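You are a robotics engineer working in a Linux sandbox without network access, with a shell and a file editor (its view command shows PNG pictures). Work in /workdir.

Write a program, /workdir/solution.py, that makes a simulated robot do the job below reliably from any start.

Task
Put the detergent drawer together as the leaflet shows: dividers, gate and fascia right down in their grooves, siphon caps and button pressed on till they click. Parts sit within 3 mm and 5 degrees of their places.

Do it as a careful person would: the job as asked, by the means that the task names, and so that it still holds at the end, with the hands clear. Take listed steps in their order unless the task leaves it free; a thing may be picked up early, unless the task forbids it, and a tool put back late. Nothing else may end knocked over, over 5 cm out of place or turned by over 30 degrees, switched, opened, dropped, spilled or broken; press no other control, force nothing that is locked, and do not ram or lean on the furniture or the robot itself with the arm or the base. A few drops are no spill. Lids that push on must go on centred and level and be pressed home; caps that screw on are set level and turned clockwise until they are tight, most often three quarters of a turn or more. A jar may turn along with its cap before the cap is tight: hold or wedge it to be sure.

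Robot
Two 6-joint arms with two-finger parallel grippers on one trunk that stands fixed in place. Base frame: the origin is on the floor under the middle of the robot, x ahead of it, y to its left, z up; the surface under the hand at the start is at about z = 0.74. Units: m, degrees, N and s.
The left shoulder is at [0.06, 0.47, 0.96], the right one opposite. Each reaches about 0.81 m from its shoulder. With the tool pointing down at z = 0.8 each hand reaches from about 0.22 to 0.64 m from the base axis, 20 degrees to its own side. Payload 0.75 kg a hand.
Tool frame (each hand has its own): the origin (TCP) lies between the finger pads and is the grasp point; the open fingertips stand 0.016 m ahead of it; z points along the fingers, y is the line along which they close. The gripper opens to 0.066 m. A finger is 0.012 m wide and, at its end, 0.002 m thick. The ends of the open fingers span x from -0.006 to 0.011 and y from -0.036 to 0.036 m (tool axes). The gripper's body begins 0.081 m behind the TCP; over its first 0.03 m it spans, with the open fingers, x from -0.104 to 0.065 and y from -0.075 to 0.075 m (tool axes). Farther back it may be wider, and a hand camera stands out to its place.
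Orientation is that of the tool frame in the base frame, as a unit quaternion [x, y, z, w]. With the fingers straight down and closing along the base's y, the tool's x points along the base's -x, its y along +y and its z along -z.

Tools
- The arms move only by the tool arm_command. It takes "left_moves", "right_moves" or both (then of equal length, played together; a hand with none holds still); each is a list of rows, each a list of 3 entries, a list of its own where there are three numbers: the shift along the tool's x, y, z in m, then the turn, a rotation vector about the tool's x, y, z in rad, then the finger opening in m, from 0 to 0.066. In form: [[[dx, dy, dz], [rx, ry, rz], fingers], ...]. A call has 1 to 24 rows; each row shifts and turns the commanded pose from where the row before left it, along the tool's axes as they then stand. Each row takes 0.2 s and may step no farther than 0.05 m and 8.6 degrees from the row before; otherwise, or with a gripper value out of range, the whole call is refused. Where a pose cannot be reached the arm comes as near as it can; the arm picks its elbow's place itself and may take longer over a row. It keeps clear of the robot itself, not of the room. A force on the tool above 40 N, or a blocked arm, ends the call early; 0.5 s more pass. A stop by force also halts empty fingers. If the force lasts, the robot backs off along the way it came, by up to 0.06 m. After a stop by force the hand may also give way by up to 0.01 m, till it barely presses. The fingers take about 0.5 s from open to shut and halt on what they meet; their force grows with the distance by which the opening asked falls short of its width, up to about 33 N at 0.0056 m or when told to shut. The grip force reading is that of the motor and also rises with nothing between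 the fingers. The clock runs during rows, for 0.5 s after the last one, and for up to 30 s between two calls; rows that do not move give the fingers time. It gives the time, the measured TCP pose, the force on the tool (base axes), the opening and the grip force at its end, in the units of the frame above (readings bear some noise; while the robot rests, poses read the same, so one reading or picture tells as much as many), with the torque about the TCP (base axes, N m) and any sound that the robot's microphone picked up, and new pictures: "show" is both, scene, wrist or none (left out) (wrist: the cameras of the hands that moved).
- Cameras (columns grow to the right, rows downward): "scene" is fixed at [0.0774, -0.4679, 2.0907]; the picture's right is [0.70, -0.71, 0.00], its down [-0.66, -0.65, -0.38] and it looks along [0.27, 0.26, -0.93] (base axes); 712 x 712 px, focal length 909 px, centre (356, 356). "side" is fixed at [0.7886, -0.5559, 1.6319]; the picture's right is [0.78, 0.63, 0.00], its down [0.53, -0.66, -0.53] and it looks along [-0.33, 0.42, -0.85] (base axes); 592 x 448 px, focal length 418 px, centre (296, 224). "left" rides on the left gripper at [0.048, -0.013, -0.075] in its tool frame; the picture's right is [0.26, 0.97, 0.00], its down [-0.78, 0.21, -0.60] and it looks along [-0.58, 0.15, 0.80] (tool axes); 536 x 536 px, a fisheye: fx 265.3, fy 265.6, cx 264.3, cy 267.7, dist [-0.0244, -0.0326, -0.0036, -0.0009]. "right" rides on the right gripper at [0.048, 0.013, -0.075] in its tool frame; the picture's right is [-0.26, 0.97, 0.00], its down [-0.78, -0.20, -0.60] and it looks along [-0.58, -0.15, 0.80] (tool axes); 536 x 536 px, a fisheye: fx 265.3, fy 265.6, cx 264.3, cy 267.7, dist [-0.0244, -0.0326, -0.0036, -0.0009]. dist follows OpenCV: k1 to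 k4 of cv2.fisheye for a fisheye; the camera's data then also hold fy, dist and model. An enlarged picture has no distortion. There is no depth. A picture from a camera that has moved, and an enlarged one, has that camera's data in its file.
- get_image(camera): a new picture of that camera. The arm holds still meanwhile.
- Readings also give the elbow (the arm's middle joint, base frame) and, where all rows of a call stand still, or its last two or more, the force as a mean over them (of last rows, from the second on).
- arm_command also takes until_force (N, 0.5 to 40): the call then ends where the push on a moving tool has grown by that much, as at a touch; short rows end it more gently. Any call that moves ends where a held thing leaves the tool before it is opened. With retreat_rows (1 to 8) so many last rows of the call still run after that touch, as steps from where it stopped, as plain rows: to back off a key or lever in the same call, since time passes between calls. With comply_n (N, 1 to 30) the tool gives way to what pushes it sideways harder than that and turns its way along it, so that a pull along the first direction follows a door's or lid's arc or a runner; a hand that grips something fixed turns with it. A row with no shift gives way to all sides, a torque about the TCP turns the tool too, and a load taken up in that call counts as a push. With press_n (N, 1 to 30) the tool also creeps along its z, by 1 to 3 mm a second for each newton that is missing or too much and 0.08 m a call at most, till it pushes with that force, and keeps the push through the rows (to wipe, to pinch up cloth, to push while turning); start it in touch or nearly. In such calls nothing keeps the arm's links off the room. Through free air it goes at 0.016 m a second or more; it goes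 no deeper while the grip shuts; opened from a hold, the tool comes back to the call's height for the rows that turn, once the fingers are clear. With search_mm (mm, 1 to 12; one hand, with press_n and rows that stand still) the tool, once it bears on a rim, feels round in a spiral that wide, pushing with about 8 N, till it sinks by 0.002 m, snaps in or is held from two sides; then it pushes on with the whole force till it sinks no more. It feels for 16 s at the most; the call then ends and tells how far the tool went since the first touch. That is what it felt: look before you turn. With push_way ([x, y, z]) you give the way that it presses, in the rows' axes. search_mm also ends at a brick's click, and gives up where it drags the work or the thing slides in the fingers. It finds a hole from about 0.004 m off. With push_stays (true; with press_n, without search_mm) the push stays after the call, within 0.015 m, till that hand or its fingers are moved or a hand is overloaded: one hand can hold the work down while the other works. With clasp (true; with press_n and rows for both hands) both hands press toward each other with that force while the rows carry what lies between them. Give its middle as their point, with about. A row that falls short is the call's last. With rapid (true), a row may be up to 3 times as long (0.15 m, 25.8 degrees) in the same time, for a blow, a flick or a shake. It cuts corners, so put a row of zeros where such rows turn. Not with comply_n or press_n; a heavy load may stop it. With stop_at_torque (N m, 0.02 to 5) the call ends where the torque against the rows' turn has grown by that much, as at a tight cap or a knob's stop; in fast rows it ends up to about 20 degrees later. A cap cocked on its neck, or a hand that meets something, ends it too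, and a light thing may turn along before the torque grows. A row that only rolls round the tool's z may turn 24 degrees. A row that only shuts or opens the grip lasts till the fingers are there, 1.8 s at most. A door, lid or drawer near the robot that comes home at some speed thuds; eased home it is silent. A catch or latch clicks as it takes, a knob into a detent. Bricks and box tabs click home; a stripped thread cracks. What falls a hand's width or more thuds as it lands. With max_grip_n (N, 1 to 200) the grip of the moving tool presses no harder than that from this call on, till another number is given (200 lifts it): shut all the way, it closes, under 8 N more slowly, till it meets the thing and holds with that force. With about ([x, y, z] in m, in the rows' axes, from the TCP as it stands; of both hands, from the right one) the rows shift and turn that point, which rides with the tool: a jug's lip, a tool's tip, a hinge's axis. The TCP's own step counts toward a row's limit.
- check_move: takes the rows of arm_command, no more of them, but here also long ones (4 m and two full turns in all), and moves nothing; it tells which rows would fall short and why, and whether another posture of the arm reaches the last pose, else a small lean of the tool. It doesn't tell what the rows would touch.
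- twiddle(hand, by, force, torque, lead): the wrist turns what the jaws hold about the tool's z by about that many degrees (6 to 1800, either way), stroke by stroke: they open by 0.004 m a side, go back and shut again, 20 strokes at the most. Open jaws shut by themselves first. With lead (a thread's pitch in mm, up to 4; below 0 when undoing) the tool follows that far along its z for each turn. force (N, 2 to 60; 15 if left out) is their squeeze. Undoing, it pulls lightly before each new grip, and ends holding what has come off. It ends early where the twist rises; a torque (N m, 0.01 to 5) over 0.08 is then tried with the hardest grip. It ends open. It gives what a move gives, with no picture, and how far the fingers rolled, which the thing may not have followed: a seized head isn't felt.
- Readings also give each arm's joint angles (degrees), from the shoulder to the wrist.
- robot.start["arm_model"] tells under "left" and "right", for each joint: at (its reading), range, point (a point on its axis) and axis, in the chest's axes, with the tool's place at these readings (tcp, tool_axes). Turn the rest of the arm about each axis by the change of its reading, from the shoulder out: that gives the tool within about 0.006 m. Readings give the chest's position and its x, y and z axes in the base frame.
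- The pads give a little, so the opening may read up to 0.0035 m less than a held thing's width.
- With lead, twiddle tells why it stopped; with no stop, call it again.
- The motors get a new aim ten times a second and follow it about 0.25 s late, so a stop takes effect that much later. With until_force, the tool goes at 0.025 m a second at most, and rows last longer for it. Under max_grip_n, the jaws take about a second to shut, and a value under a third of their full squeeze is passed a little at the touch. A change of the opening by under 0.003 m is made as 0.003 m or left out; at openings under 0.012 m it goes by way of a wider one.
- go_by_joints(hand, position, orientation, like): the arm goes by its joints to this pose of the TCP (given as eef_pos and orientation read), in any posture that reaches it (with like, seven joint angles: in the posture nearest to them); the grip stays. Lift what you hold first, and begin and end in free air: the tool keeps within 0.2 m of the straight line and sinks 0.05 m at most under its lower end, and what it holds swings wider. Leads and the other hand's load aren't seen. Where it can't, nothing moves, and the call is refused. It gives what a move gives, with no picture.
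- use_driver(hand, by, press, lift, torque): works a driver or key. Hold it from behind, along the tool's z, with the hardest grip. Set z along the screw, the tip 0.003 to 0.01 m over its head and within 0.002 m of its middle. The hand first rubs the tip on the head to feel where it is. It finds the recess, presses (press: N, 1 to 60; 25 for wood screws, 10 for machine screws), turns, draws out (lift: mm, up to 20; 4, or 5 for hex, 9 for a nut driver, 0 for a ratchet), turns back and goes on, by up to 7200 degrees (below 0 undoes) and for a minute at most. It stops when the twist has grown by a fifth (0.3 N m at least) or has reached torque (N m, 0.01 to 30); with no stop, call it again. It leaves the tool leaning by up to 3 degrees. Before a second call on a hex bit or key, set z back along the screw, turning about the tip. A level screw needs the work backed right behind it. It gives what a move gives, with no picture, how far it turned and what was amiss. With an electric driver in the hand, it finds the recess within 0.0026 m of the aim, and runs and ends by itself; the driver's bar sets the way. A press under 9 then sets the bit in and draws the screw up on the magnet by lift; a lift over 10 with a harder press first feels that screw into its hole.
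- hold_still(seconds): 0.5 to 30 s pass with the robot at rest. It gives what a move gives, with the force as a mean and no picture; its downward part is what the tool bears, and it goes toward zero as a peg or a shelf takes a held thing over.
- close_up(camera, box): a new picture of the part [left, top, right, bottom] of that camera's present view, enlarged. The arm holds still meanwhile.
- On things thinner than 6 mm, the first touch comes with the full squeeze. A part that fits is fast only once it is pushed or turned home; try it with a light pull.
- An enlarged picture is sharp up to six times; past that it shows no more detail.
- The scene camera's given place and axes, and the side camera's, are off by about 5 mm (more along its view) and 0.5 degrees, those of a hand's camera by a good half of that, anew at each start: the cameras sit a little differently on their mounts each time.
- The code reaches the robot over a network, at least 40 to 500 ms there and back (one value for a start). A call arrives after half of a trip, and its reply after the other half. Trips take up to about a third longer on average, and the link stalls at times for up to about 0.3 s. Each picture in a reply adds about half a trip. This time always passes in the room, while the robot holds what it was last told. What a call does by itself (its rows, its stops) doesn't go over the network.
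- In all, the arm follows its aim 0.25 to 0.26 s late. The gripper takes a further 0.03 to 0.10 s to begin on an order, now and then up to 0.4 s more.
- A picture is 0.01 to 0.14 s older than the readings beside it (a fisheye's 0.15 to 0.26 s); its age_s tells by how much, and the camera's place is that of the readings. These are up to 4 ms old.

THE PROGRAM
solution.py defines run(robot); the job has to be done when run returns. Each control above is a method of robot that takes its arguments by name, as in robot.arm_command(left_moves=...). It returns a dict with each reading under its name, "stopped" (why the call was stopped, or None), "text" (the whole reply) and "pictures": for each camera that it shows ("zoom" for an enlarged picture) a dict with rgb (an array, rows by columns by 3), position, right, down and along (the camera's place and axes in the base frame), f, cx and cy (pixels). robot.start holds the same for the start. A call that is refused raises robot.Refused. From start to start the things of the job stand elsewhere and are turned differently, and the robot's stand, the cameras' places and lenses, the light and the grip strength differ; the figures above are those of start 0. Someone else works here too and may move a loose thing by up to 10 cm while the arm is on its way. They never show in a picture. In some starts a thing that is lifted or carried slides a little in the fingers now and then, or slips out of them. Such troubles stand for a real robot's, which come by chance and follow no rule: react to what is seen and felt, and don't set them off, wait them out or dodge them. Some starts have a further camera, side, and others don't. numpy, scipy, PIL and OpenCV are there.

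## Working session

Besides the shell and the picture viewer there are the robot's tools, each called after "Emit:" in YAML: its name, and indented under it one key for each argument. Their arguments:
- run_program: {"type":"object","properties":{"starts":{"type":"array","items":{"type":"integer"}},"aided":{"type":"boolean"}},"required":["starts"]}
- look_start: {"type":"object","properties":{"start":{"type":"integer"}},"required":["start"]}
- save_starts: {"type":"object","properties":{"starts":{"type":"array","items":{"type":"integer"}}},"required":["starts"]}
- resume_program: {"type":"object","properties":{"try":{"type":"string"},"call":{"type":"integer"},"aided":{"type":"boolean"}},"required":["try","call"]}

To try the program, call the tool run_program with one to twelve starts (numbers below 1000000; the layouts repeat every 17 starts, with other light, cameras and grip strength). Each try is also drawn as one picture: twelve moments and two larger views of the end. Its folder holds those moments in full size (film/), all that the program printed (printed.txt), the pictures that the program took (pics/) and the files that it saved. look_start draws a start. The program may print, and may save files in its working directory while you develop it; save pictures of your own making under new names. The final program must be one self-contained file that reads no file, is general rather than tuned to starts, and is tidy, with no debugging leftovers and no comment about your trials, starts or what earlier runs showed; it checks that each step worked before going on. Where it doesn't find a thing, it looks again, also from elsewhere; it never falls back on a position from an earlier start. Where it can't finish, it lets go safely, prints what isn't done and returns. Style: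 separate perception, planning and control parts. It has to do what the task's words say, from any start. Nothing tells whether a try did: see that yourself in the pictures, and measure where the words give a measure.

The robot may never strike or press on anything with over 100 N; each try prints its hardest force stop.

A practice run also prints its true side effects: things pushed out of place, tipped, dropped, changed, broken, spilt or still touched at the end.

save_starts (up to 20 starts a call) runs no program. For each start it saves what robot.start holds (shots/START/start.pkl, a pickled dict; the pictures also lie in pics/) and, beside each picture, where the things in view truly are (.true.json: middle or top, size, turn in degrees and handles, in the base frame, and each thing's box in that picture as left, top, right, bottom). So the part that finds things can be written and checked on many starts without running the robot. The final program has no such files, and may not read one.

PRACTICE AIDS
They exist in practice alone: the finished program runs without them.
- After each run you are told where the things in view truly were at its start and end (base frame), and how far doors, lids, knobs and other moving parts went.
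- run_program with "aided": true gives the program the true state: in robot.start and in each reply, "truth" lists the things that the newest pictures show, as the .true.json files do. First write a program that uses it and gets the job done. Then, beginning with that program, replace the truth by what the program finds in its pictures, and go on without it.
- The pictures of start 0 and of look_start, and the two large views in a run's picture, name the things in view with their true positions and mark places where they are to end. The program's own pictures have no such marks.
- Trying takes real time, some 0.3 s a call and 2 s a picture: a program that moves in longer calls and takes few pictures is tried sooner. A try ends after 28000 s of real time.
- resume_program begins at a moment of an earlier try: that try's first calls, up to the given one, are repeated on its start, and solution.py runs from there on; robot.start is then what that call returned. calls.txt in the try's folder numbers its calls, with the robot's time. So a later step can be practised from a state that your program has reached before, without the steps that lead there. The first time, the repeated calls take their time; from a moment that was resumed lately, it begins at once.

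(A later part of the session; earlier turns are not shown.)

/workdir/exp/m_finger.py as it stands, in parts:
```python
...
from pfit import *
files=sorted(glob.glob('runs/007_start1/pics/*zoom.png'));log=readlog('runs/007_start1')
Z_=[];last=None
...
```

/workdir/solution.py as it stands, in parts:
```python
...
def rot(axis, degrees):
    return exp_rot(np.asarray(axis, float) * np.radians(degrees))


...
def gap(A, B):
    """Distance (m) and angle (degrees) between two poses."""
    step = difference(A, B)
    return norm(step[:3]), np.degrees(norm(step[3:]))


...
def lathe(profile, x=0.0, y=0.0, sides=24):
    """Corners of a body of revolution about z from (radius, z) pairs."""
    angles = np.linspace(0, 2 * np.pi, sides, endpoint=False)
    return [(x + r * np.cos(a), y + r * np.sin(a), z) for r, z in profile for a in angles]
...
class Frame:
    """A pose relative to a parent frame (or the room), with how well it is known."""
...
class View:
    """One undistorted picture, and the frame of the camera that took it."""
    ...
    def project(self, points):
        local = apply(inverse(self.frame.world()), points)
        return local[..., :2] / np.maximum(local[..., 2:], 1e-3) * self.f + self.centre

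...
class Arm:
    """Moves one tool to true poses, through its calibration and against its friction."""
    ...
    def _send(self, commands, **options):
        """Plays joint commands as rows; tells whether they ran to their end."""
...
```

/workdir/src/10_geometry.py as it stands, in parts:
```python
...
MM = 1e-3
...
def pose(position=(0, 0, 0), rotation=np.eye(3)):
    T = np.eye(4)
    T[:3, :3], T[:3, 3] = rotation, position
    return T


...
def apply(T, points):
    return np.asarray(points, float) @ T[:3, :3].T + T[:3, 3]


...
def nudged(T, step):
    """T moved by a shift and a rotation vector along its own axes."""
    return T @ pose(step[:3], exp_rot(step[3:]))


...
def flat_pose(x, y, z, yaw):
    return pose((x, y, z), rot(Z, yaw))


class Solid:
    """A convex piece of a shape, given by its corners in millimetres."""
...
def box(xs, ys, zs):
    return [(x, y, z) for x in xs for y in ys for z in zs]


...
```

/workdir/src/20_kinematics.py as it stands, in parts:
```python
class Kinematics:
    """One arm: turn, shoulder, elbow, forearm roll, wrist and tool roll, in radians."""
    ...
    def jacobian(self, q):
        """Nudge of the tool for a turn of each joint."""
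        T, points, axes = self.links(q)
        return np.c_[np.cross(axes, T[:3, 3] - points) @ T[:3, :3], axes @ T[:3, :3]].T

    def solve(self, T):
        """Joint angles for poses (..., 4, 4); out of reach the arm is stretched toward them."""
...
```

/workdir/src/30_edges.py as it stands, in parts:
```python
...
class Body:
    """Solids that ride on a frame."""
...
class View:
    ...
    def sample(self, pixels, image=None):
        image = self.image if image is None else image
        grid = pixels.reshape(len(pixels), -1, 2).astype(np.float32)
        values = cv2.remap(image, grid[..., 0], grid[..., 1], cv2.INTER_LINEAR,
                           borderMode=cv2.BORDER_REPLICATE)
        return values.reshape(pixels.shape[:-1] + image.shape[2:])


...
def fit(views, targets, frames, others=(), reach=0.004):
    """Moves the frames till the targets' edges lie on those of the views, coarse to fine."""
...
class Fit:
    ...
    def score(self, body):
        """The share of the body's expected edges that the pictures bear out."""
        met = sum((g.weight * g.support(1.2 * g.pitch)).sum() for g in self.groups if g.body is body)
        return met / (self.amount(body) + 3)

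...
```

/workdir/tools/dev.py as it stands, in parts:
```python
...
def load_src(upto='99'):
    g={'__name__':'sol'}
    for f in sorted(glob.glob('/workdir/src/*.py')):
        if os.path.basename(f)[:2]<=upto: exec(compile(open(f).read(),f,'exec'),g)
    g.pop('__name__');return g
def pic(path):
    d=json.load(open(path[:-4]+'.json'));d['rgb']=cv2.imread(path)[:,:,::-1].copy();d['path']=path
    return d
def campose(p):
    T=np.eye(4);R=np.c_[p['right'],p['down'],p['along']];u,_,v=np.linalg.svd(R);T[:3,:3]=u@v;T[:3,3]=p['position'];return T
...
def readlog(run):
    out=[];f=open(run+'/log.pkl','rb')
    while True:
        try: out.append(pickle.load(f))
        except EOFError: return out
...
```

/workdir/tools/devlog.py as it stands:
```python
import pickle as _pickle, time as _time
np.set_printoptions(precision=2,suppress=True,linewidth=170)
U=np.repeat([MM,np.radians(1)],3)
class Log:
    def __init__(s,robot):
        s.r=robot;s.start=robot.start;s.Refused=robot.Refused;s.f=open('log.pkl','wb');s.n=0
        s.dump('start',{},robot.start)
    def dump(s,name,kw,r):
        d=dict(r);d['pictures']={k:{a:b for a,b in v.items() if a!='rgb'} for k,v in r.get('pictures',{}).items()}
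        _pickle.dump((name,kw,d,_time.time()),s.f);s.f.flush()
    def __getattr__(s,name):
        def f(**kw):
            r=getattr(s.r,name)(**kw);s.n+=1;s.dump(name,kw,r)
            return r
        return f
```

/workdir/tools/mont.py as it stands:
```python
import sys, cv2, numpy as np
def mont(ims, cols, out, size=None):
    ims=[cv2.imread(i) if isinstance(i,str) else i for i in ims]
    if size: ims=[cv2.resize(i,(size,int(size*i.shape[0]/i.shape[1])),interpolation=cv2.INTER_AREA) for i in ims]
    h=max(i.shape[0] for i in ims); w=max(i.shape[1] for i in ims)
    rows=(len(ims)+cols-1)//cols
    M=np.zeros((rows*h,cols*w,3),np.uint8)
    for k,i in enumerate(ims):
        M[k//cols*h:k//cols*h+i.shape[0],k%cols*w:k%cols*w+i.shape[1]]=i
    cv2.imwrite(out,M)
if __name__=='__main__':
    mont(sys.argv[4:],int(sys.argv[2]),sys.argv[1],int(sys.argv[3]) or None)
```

View /workdir/view/a.png

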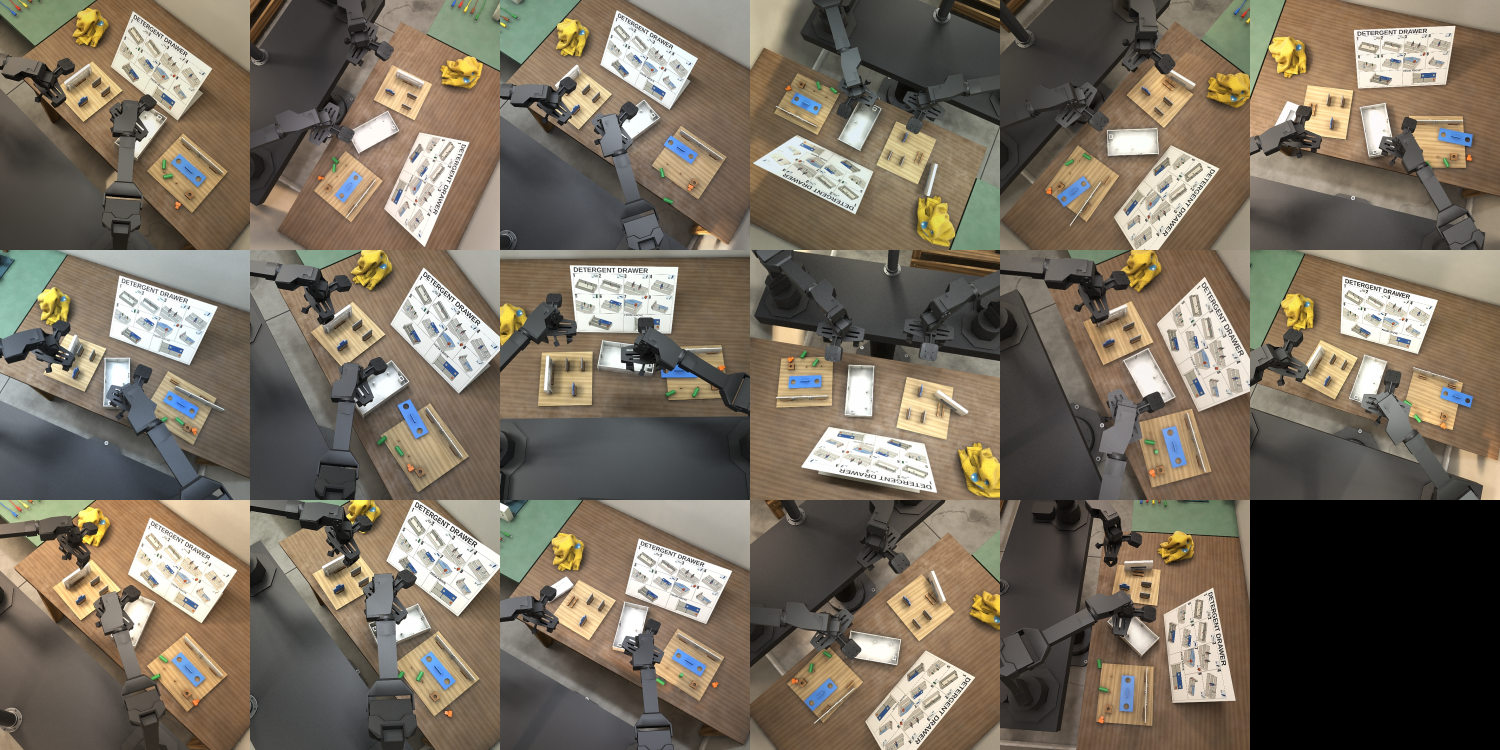

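```bash
cd /workdir && cat > exp/kp.py <<'EOF'
import sys;sys.path.insert(0,'tools')
from dev import *
globals().update(load_src('69'))
for run in ('runs/008_start3','runs/011_start3','runs/007_start1','runs/004_start8'):
  log=readlog(run);st=log[0][2]
  for side in ('right',):
    K=Kinematics(st['arm_model'][side],np.array(st['chest position']))
    def rp(r): return pose(r[side+'_eef_pos'],Rotation.from_quat(r[side+'_orientation']).as_matrix())
    cmd=rp(st);E=[];Tq=[]
    for i,(n,kw,r,t) in enumerate(log[1:]):
        if n!='arm_command': continue
        for row in kw.get(side+'_moves',[]): cmd=nudged(cmd,np.r_[row[0],row[1]])
        T=rp(r);q=K.solve(T);R=T[:3,:3]
        Tq.append(K.jacobian(q).T@np.r_[R.T@r[side+'_wrist_force'],R.T@r[side+'_wrist_torque']]);E.append(K.solve(cmd)-q)
    E=np.array(E);Tq=np.array(Tq)
    print(run,len(E))
    for j in range(6):
        a=np.polyfit(Tq[:,j],np.degrees(E[:,j]),1);print('  ',j,'kp %.0f'%(-57.3/a[0]),'off %.2f'%a[1],'res %.2f'%np.std(np.degrees(E[:,j])-np.polyval(a,Tq[:,j])),'tau range',np.percentile(Tq[:,j],[3,97]).round(2))
EOF
python3 exp/kp.py
```

```text
runs/008_start3 105
   0 kp -3301 off -0.00 res 0.08 tau range [-0.5   0.62]
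   1 kp -913 off -0.45 res 0.14 tau range [-0.44  1.15]
   2 kp 623 off 0.16 res 0.22 tau range [-1.81  1.6 ]
   3 kp 2438 off -0.07 res 0.14 tau range [-0.16  0.21]
   4 kp 537 off -0.12 res 0.21 tau range [-1.06  0.67]
   5 kp 83 off 0.13 res 0.20 tau range [-0.03  0.08]
runs/011_start3 44
   0 kp 141 off -0.18 res 0.34 tau range [-0.36  0.46]
   1 kp 265 off -0.12 res 0.19 tau range [-1.6   0.26]
   2 kp 196 off 1.00 res 0.32 tau range [-1.33  0.62]
   3 kp -67 off -0.51 res 0.22 tau range [-0.15  0.13]
   4 kp -197 off -0.75 res 0.21 tau range [-0.36  0.18]
   5 kp -10 off 0.28 res 0.18 tau range [-0.07  0.06]
runs/007_start1 81
   0 kp 548 off 0.08 res 0.18 tau range [-0.75  0.47]
   1 kp -82 off -0.41 res 0.67 tau range [-0.97  1.55]
   2 kp 270 off 0.04 res 0.38 tau range [-2.9   2.93]
   3 kp 61 off -0.19 res 0.41 tau range [-0.25  0.24]
   4 kp -513 off -0.15 res 0.42 tau range [-2.14  2.18]
   5 kp -57 off -0.03 res 0.41 tau range [-0.05  0.06]
runs/004_start8 102
   0 kp 414 off 0.07 res 0.15 tau range [-0.49  0.42]
   1 kp -600 off -0.29 res 0.58 tau range [-1.33  1.53]
   2 kp 301 off 0.23 res 0.23 tau range [-2.84  2.83]
   3 kp 1631 off -0.19 res 0.05 tau range [-0.2   0.15]
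   4 kp -531 off -0.17 res 0.18 tau range [-2.11  1.89]
   5 kp 72 off -0.11 res 0.15 tau range [-0.04  0.03]
```

```bash
cd /workdir && cat > exp/e9.py <<'EOF'
DOWN=np.diag([-1.,1,-1])
def run(robot):
    robot=Log(robot)
    for side,s in (('left',1),('right',-1)):
        A=Arm(robot,side);K=A.kinematics
        T=pose(K.shoulder+rot(Z,s*65)@[0.27,0,0.12],rot(Z,s*65)@DOWN);q=K.solve(T)
        n=int(gap(A.command,T)[0]/0.03)+5
        A._send([A.q+(q-A.q)*(k+1)/n for k in range(n)])
    r=robot.get_image(camera='scene');p=r['pictures']['scene']
    v=View(p,Frame(pose(p['position'],np.c_[p['right'],p['down'],p['along']])))
    tr=r['truth'];tr=tr['things'] if isinstance(tr,dict) else tr
    if isinstance(tr,dict): tr=tr['scene']
    _pickle.dump(r['truth'],open('truth.pkl','wb'))
    for t in tr:
        if 'leaflet' in t['name'] or 'short' in t['name'] or 'gate' in t['name']: continue
        c=v.project(np.array(t['centre']));h=max(59,(norm(t['size'])/2+0.02)*v.f/norm(t['centre']-v.frame.T[:3,3]))
        c=np.clip(c,h,711-h)
        robot.close_up(camera='scene',box=[int(x) for x in (c[0]-h,c[1]-h,c[0]+h,c[1]+h)])
EOF
cat src/*.py tools/devlog.py exp/e9.py > solution.py
```

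```text
(no output)
```

Emit:
run_program:
  starts: [22]
  aided: true

```text
start 22: the program ran to its end; ended at 16 s after 11 calls; force stops 0; side effects: none; picture: runs/012_start22/film.png
truly, at the start (base frame, m): detergent drawer middle [0.503, -0.089, 0.764], turned -156.0 degrees; long divider middle [0.603, -0.345, 0.771], turned -77.0 degrees; short divider middle [0.591, 0.164, 0.771], turned -84.0 degrees; short divider middle [0.598, 0.099, 0.771], turned -84.0 degrees; liquid gate middle [0.485, 0.119, 0.776], turned -84.0 degrees; softener cover middle [0.556, -0.44, 0.759], turned 91.0 degrees; drawer fascia middle [0.467, 0.328, 0.749], turned -99.0 degrees; siphon cap middle [0.401, -0.344, 0.757], turned 22.0 degrees; siphon cap middle [0.431, -0.419, 0.757], turned 25.0 degrees; release button middle [0.479, -0.516, 0.748], turned 4.0 degrees; divider board middle [0.541, 0.163, 0.75], turned -84.0 degrees
truly, at the end (base frame, m): detergent drawer middle [0.503, -0.089, 0.764], turned -156.0 degrees; long divider middle [0.603, -0.345, 0.771], turned -77.0 degrees; short divider middle [0.591, 0.164, 0.771], turned -84.0 degrees; short divider middle [0.598, 0.099, 0.771], turned -84.0 degrees; liquid gate middle [0.485, 0.119, 0.776], turned -84.0 degrees; softener cover middle [0.556, -0.44, 0.759], turned 91.0 degrees; drawer fascia middle [0.467, 0.328, 0.749], turned -99.0 degrees; siphon cap middle [0.401, -0.344, 0.757], turned 22.0 degrees; siphon cap middle [0.431, -0.419, 0.757], turned 25.0 degrees; release button middle [0.479, -0.516, 0.748], turned 4.0 degrees
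```

```bash
cd /workdir && ls runs/012_start22/pics | tr '\n' ' '; python3 - <<'EOF'
import sys;sys.path.insert(0,'tools')
from dev import *
fs=sorted(glob.glob('runs/012_start22/pics/*.png'));fs=[f for f in fs if '000' not in f]
print([cv2.imread(f).shape for f in fs])
mont(fs,4,'view/a.png',380)
EOF
```

```text
000_left.json 000_left.png 000_right.json 000_right.png 000_scene.json 000_scene.png 000_side.json 000_side.png 006_scene.json 006_scene.png 007_zoom.json 007_zoom.png 008_zoom.json 008_zoom.png 009_zoom.json 009_zoom.png 010_zoom.json 010_zoom.png 011_zoom.json 011_zoom.png 012_zoom.json 012_zoom.png 013_zoom.json 013_zoom.png [(712, 712, 3), (712, 712, 3), (712, 712, 3), (712, 712, 3), (712, 712, 3), (712, 712, 3), (712, 712, 3), (712, 712, 3)]
```

View /workdir/view/a.png

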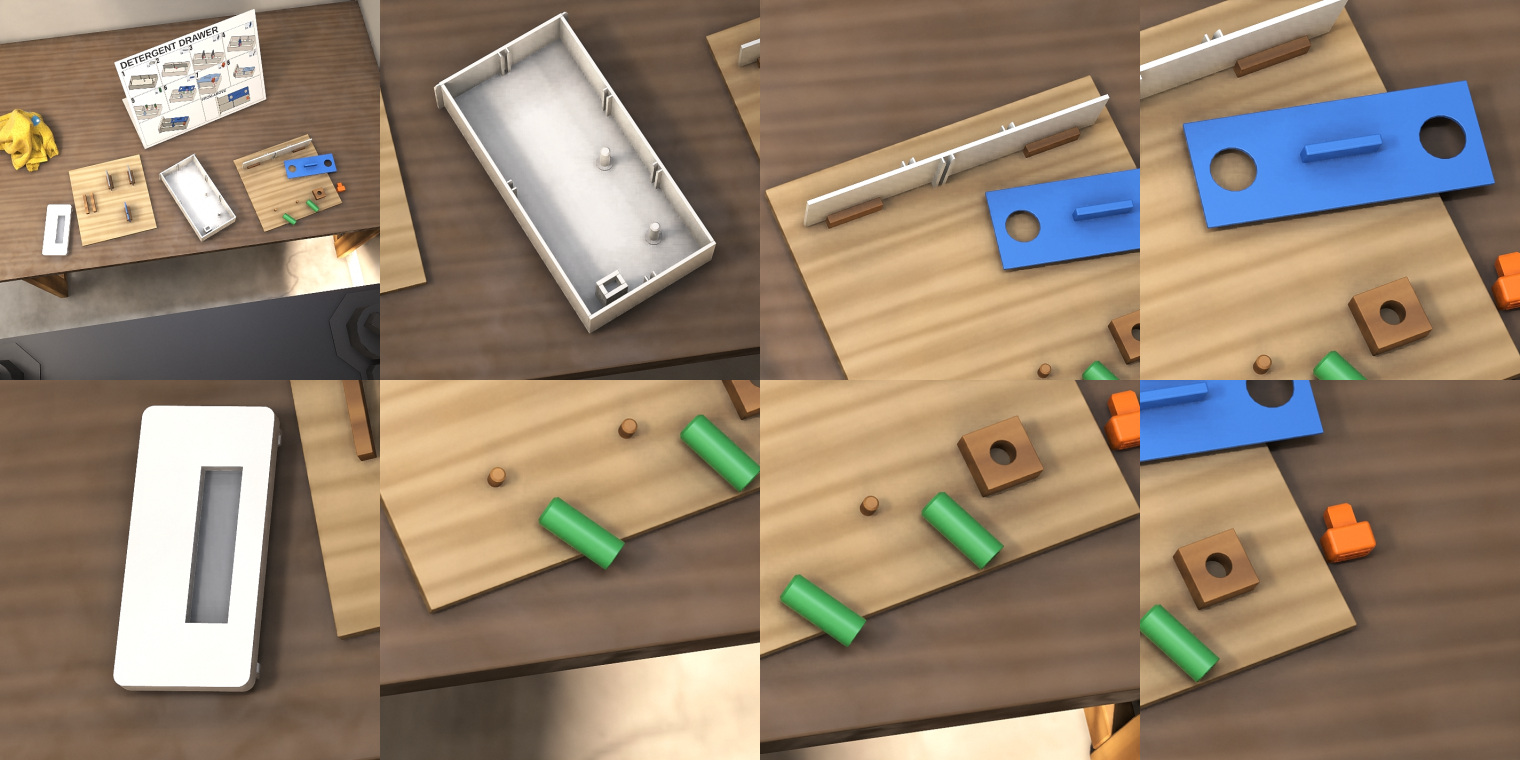

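```bash
cd /workdir && python3 - <<'EOF'
import sys;sys.path[:0]=['tools','exp']
from pfit import *
files=sorted(glob.glob('runs/007_start1/pics/*zoom.png'))[:2]
tr={t['name']:t for t in json.load(open('shots/1/pics/000_scene.true.json'))['things']}
for n in ('divider board','siphon board','drawer fascia','short divider','liquid gate','drawer leaflet'): print(n,tr[n]['centre'],tr[n]['yaw'],tr[n]['size'])
ims=[]
for f in files:
  for n,(a,b) in (('divider board',(110,120)),('siphon board',(125,120))):
    p=pic(f);v=View(p,Frame(campose(p),spread=(8,8,10,.5,.5,.5)));t=tr[n]
    B=Body([Solid(box((-a,a),(-b,b),(0,9)),'wood')],Frame(flat_pose(*t['centre'][:2],0.74,t['yaw']),spread=(1,1,.01,.01,.01,.5)))
    if norm(v.project(B.frame.T[:3,3])-356)>150: continue
    r=fit([v],[B],[v.frame,B.frame],reach=0.02);print(n,r.score(B),v.frame.T[:3,3]-B.frame.T[:3,3])
    g=np.arange(-130,130,0.4);P=np.stack(np.broadcast_arrays(g[None,:],-g[:,None],20.),-1)*MM
    im=v.sample(v.project(apply(B.frame.T,P)),v.rgb)[:,:,::-1].copy()
    for k in range(-120,121,20):
        c=int((k+130)/.4);im[c,::4]=0;im[::4,c]=0
        cv2.putText(im,str(k),(c-10,12),0,.35,(255,255,255));cv2.putText(im,str(-k),(0,c+3),0,.35,(255,255,255))
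    ims.append(im)
mont(ims,2,'view/a.png')
EOF
```

```text
divider board [0.5, 0.22, 0.75] -88.0 [0.22, 0.24, 0.02]
siphon board [0.49, -0.338, 0.751] -99.0 [0.25, 0.24, 0.022]
drawer fascia [0.498, 0.283, 0.784] -88.0 [0.019, 0.15, 0.07]
short divider [0.553, 0.152, 0.771] -88.0 [0.003, 0.053, 0.044]
liquid gate [0.442, 0.18, 0.776] -88.0 [0.003, 0.053, 0.054]Traceback (most recent call last):
  File "<stdin>", line 5, in <module>
KeyError: 'drawer leaflet'
```

View /workdir/view/a.png

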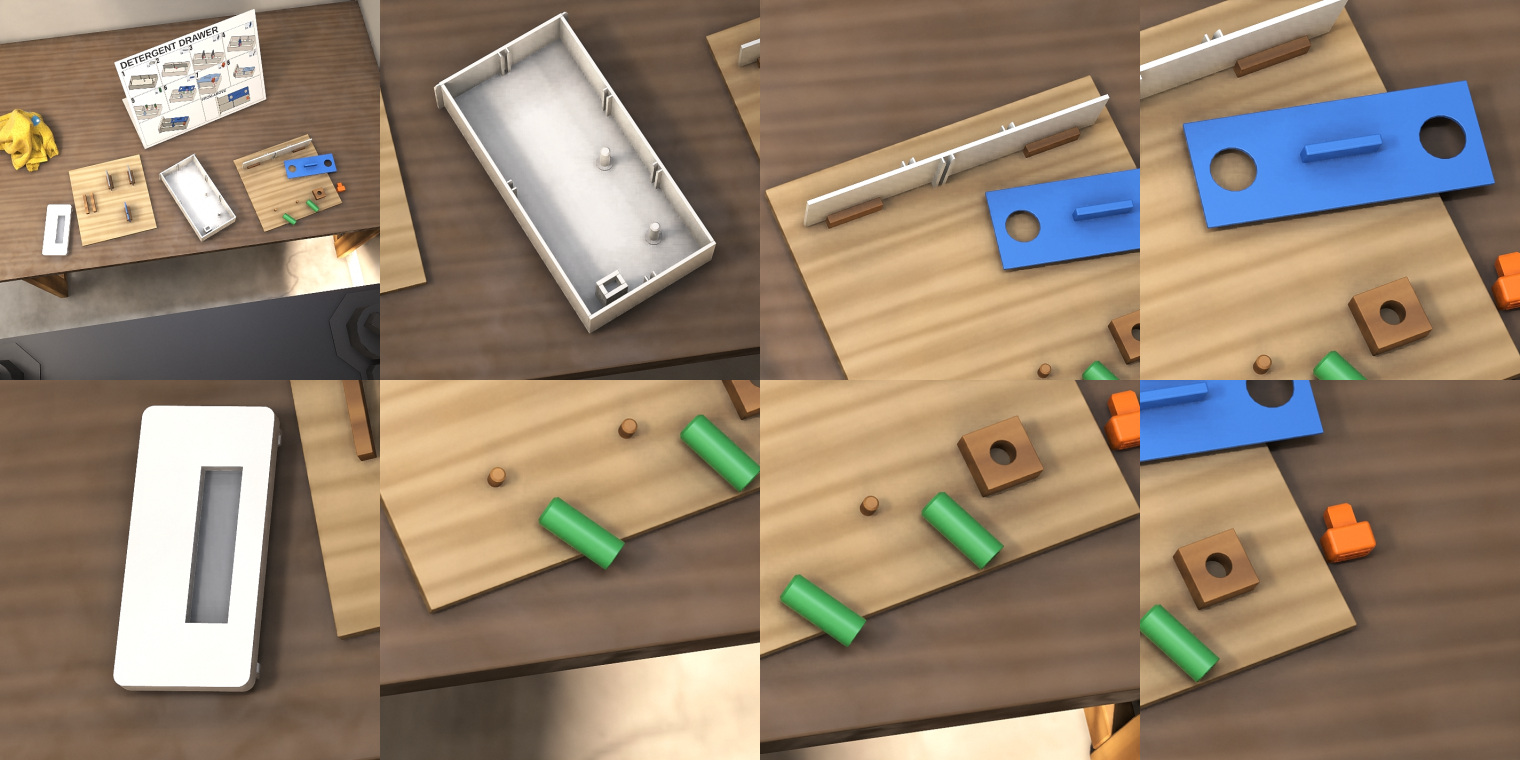

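```bash
cd /workdir && cat > exp/rect.py <<'EOF'
import sys;sys.path[:0]=['tools','exp']
from pfit import *
files=sorted(glob.glob('runs/007_start1/pics/*zoom.png'))[:2]
tr={t['name']:t for t in json.load(open('shots/1/pics/000_scene.true.json'))['things']}
ims=[]
for f in files:
  for n,(a,b) in (('divider board',(110,120)),('siphon board',(125,120))):
    p=pic(f);v=View(p,Frame(campose(p),spread=(8,8,10,.5,.5,.5)));t=tr[n]
    B=Body([Solid(box((-a,a),(-b,b),(0,9)),'wood')],Frame(flat_pose(*t['centre'][:2],0.74,t['yaw']),spread=(1,1,.01,.01,.01,.5)))
    if norm(v.project(B.frame.T[:3,3])-356)>150: continue
    r=fit([v],[B],[v.frame,B.frame],reach=0.02);print(n,r.score(B),v.frame.T[:3,3]-B.frame.T[:3,3])
    g=np.arange(-130,130,0.4);P=np.stack(np.broadcast_arrays(g[None,:],-g[:,None],20.),-1)*MM
    im=v.sample(v.project(apply(B.frame.T,P)),v.rgb)[:,:,::-1].copy()
    for k in range(-120,121,20):
        c=int((k+130)/.4);im[c,::4]=0;im[::4,c]=0
        cv2.putText(im,str(k),(c-10,12),0,.35,(255,255,255));cv2.putText(im,str(-k),(0,c+3),0,.35,(255,255,255))
    ims.append(im)
mont(ims,2,'view/b.png')
EOF
python3 exp/rect.py
```

```text
divider board 0.9164642690314404 [ 0.032 -0.361  1.063]
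siphon board 0.874345797678877 [0.043 0.2   1.063]
```

View /workdir/view/b.png

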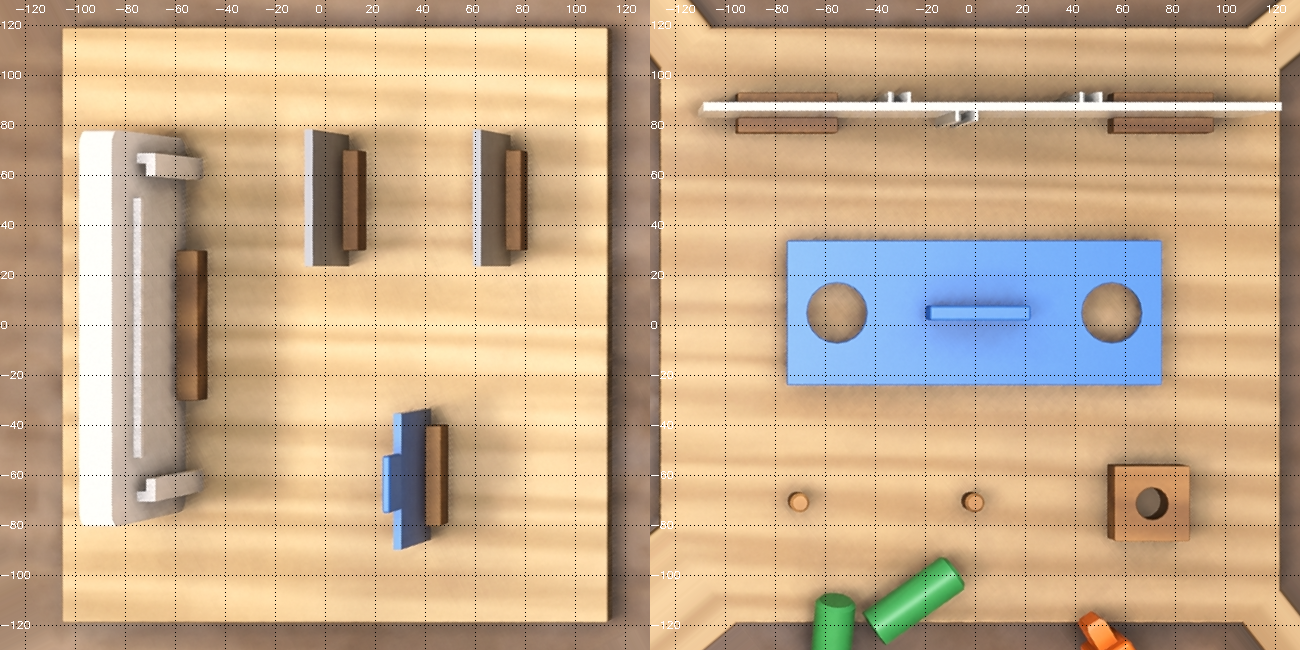

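```bash
cd /workdir && cat > src/25_shapes.py <<'EOF'
# ======================================================================================
# The things of the job (millimetres, origin under the middle of each)
# ======================================================================================

TABLE = 0.74
BOARD = 9 * MM


def solids(tone, *pieces):
    return [Solid(corners, tone) for corners in pieces]


def groove(place, foot, top):
    """Two ribs with a flared mouth; place maps (across, out from the wall, z) to the thing."""
    levels = [(foot, 1.75), (top - 3, 1.75), (top, 3.1)]
    return [[place(side * across, out, z) for z, inner in levels for across in (inner, 4.3) for out in (0, 4)]
            for side in (-1, 1)]


def drawer_shape():
    pieces = [box((-115, 115), (-58, 58), (0, 4))]
    for s in (-1, 1):
        pieces += [box((-115, 115), (55 * s, 58 * s), (4, 48)), box((112 * s, 115 * s), (-55, 55), (4, 48)),
                   box((-115, -112), (58 * s, 63 * s), (0, 44)) + box((-114.2, -112.8), (58 * s, 61 * s), (48,)),
                   box((99 + 4.25 * s, 99 + 8 * s), (-38, -18), (4, 44)),
                   box((94.75, 103.25), (-28 + 6.3 * s, -28 + 10 * s), (4, 44))]
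        pieces += groove(lambda across, out, z: (s * (112 - out), across, z), 4, 48)
    for x, s in GROOVES:
        pieces += groove(lambda across, out, z: (x + across, s * (55 - out), z), 4, 48)
    for x in POSTS:
        pieces += [lathe([(4, 6), (4, 32.8), (2.8, 34)], x, 28), lathe([(7, 4), (7, 6)], x, 28)]
    return solids("white", *pieces)


def long_divider_shape():
    pieces = [box((-111.5, 111.5), (-1.5, 1.5), (0, 44))]
    for x, s in GROOVES:
        pieces += groove(lambda across, out, z: (x + across, s * (1.5 + out), z), 0, 44)
    return solids("white", *pieces)


def fascia_shape():
    """The slab with its finger recess lies at x < 0, the channels for the drawer at x > 0."""
    arc = np.linspace(0, np.pi / 2, 5)

    def rounded(ends, xs):
        return [(x, s * (69 + 6 * np.cos(a)), 35 + t * (29 + 6 * np.sin(a)))
                for x in xs for s in ends for t in (-1, 1) for a in arc]

    front = (-12, -4)
    pieces = [rounded((-1, 1), (-4, 0)), box(front, (-42, 42), (0, 14)), box(front, (-42, 42), (36, 70)),
              box((0, 2.8), (-50, 50), (48, 51))]
    for s in (-1, 1):
        pieces += [rounded((s,), front) + box(front, (42 * s,), (0, 70)),
                   box((0, 7), (63.3 * s, 67 * s), (0, 47)), box((3.5, 7), (58.4 * s, 63.3 * s), (0, 47))]
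    return solids("white", *pieces)


def cover_shape():
    return (solids("blue", box((-75, 75), (-29, 29), (6, 9)), box((-20, 20), (-2.8, 2.8), (9, 21)))
            + solids("hole", *(lathe([(12, 8.5), (12, 9.05)], x) for x in (-55, 55))))


def button_shape():
    head = [(s * (6.1 + r * np.cos(a)), t * (9.1 + r * np.sin(a)), z) for s in (-1, 1) for t in (-1, 1)
            for a in (0, np.pi / 4, np.pi / 2) for r, z in ((0.6, 12), (1.9, 13.3), (1.9, 24.7), (0.6, 26))]
    return solids("orange", head, box((-4, 4), (-6, 6), (2, 12)) + box((-2.8, 2.8), (-4.8, 4.8), (0,)))


def divider_board_shape():
    rails = [box((x + 1.9 * s, x + 7.9 * s), (y - 20, y + 20), (9, 20)) for x, y in RAILS for s in (-1, 1)]
    rails += [box(xs, (-30, 30), (9, 20)) for xs in ((-60, -51), (-82, -73))]
    return solids("wood", box((-110, 110), (-120, 120), (0, 9))) + solids("peg", *rails)


def siphon_board_shape():
    holders = [box((x - 20, x + 20), (85 + 1.9 * s, 85 + 7.9 * s), (9, 20)) for x in (-75, 75) for s in (-1, 1)]
    holders += [lathe([(3.8, 9), (3.8, 19)], x, -70, 12) for x in (-70, 0)] + [box((55, 85), (-85, -55), (9, 22))]
    return solids("wood", box((-125, 125), (-120, 120), (0, 9))) + solids("peg", *holders)


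GROOVES = ((-36, 1), (38, 1), (-10, -1))
POSTS = (1, 75)
RAILS = ((5, 50), (70, 50), (38, -60))


class Kind:
    """A shape, the ways it can rest, and the turns about z that leave it the same."""

    def __init__(self, shape, rests=(), turns=1):
        self.solids, self.tone, self.turns = shape, shape[0].tone, turns
        self.corners = np.concatenate([solid.corners for solid in shape])
        self.corners = self.corners[ConvexHull(self.corners).vertices]
        self.centre = (self.corners.min(0) + self.corners.max(0)) / 2
        self.radius = norm(self.corners - self.centre, axis=1).max()
        self.rests = [np.eye(3)] + [rot(axis, 90) for axis in rests]

    def resting(self, R, x, y, floor):
        """The pose, turned by R, with the middle over (x, y) and the lowest corner on the floor."""
        middle = R @ self.centre
        return pose((x - middle[0], y - middle[1], floor - (self.corners @ R[2]).min()), R)


KINDS = {
    "leaflet": Kind(solids("white", [(x, y, z) for x in (-210, 210) for y, z in ((-96, 0), (38, 265), (96, 0))])),
    "drawer": Kind(drawer_shape()),
    "divider board": Kind(divider_board_shape()),
    "siphon board": Kind(siphon_board_shape()),
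    "long divider": Kind(long_divider_shape(), (X, -X)),
    "short divider": Kind(solids("grey", box((-26.5, 26.5), (-1.5, 1.5), (0, 44))), (X,), 2),
    "gate": Kind(solids("blue", box((-26.5, 26.5), (-1.5, 1.5), (0, 40)), box((-11, 11), (-1.5, 1.5), (40, 54))),
                 (X,), 2),
    "cap": Kind(solids("green", lathe([(8, 0), (8, 38.5), (6.5, 40)]))
                + solids("hole", lathe([(4.5, -0.05), (4.5, 0.5)])), (Y,), 24),
    "cover": Kind(cover_shape(), (), 2),
    "button": Kind(button_shape(), (Y, X), 2),
    "fascia": Kind(fascia_shape(), (Y, -Y)),
}
EOF
cat > src/40_cameras.py <<'EOF'
# ======================================================================================
# Perception: cameras
# ======================================================================================

def camera_pose(picture):
    u, _, vt = np.linalg.svd(np.c_[picture["right"], picture["down"], picture["along"]])
    return pose(picture["position"], u @ vt)


class FixedCamera:
    """A camera in the room; stitches enlarged pictures into one sharp view of a region."""

    def __init__(self, robot, name):
        self.robot, self.name = robot, name
        self.frame = Frame(camera_pose(robot.start["pictures"][name]), spread=(4, 4, 9, 0.4, 0.4, 0.1))

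    def view(self, region, zoom=3):
        """A view of the convex region spanned by these points."""
        picture = self.robot.get_image(camera=self.name)["pictures"][self.name]
        whole = View(picture, self.frame)
        wanted = np.zeros(whole.rgb.shape[:2], np.uint8)
        cv2.fillConvexPoly(wanted, cv2.convexHull(np.round(whole.project(region)).astype(np.int32)), 1)
        canvas = cv2.resize(whole.rgb, None, fx=zoom, fy=zoom, interpolation=cv2.INTER_CUBIC).astype(np.float32)
        sharp = dict(f=picture["f"] * zoom, cx=picture["cx"] * zoom, cy=picture["cy"] * zoom)
        width, height = whole.size // zoom + 2
        rows = np.flatnonzero(wanted.any(1))
        for top in self._starts(rows, height, whole.size[1]):
            columns = np.flatnonzero(wanted[top:top + height].any(0))
            for left in self._starts(columns, width, whole.size[0]):
                part = [int(v) for v in (left, top, left + width, top + height)]
                self._paste(canvas, sharp, self.robot.close_up(camera=self.name, box=part)["pictures"]["zoom"])
        return View(dict(sharp, rgb=canvas), self.frame)

    @staticmethod
    def _starts(indices, size, limit):
        if not len(indices):
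            return []
        count = (indices[-1] - indices[0]) // size + 1
        first = (indices[0] + indices[-1] + 1 - count * size) // 2
        return np.clip(first + size * np.arange(count), 0, limit - size)

    @staticmethod
    def _paste(canvas, camera, tile):
        """Lays a tile on the canvas, with the canvas's own exposure."""
        scale = camera["f"] / tile["f"]
        corner = np.array([camera["cx"], camera["cy"]]) - scale * np.array([tile["cx"], tile["cy"]])
        low = np.maximum(np.ceil(corner), 0).astype(int)
        high = np.minimum(corner + scale * np.array(tile["rgb"].shape[1::-1]), canvas.shape[1::-1]).astype(int)
        warp = np.c_[np.eye(2) * scale, corner - low + (scale - 1) / 2]
        patch = cv2.warpAffine(tile["rgb"].astype(np.float32), warp, tuple(int(v) for v in high - low),
                               flags=cv2.INTER_CUBIC, borderMode=cv2.BORDER_REPLICATE)
        old = canvas[low[1]:high[1], low[0]:high[0]]
        gain = (cv2.blur(old, (61, 61)) + 5) / (cv2.blur(patch, (61, 61)) + 5)
        old[:] = np.clip(patch * gain, 0, 255)
EOF
cat > exp/e10.py <<'EOF'
DOWN=np.diag([-1.,1,-1])
def run(robot):
    robot=Log(robot)
    for side,s in (('left',1),('right',-1)):
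        A=Arm(robot,side);K=A.kinematics
        T=pose(K.shoulder+rot(Z,s*65)@[0.27,0,0.12],rot(Z,s*65)@DOWN);q=K.solve(T)
        n=int(gap(A.command,T)[0]/0.03)+5
        A._send([A.q+(q-A.q)*(k+1)/n for k in range(n)])
    C=FixedCamera(robot,'scene')
    v=C.view(np.array(box((0.2,0.72),(-0.62,0.48),(0.75,))))
    cv2.imwrite('pano.png',v.rgb[:,:,::-1].astype(np.uint8));_pickle.dump((v.f,v.centre+0.5,C.frame.T),open('pano.pkl','wb'))
EOF
cat src/*.py tools/devlog.py exp/e10.py > solution.py; python3 -c "
import sys;sys.path.insert(0,'tools')
from dev import *
import time;t=time.time();g=load_src();print(time.time()-t)"
```

```text
0.2796192169189453
```

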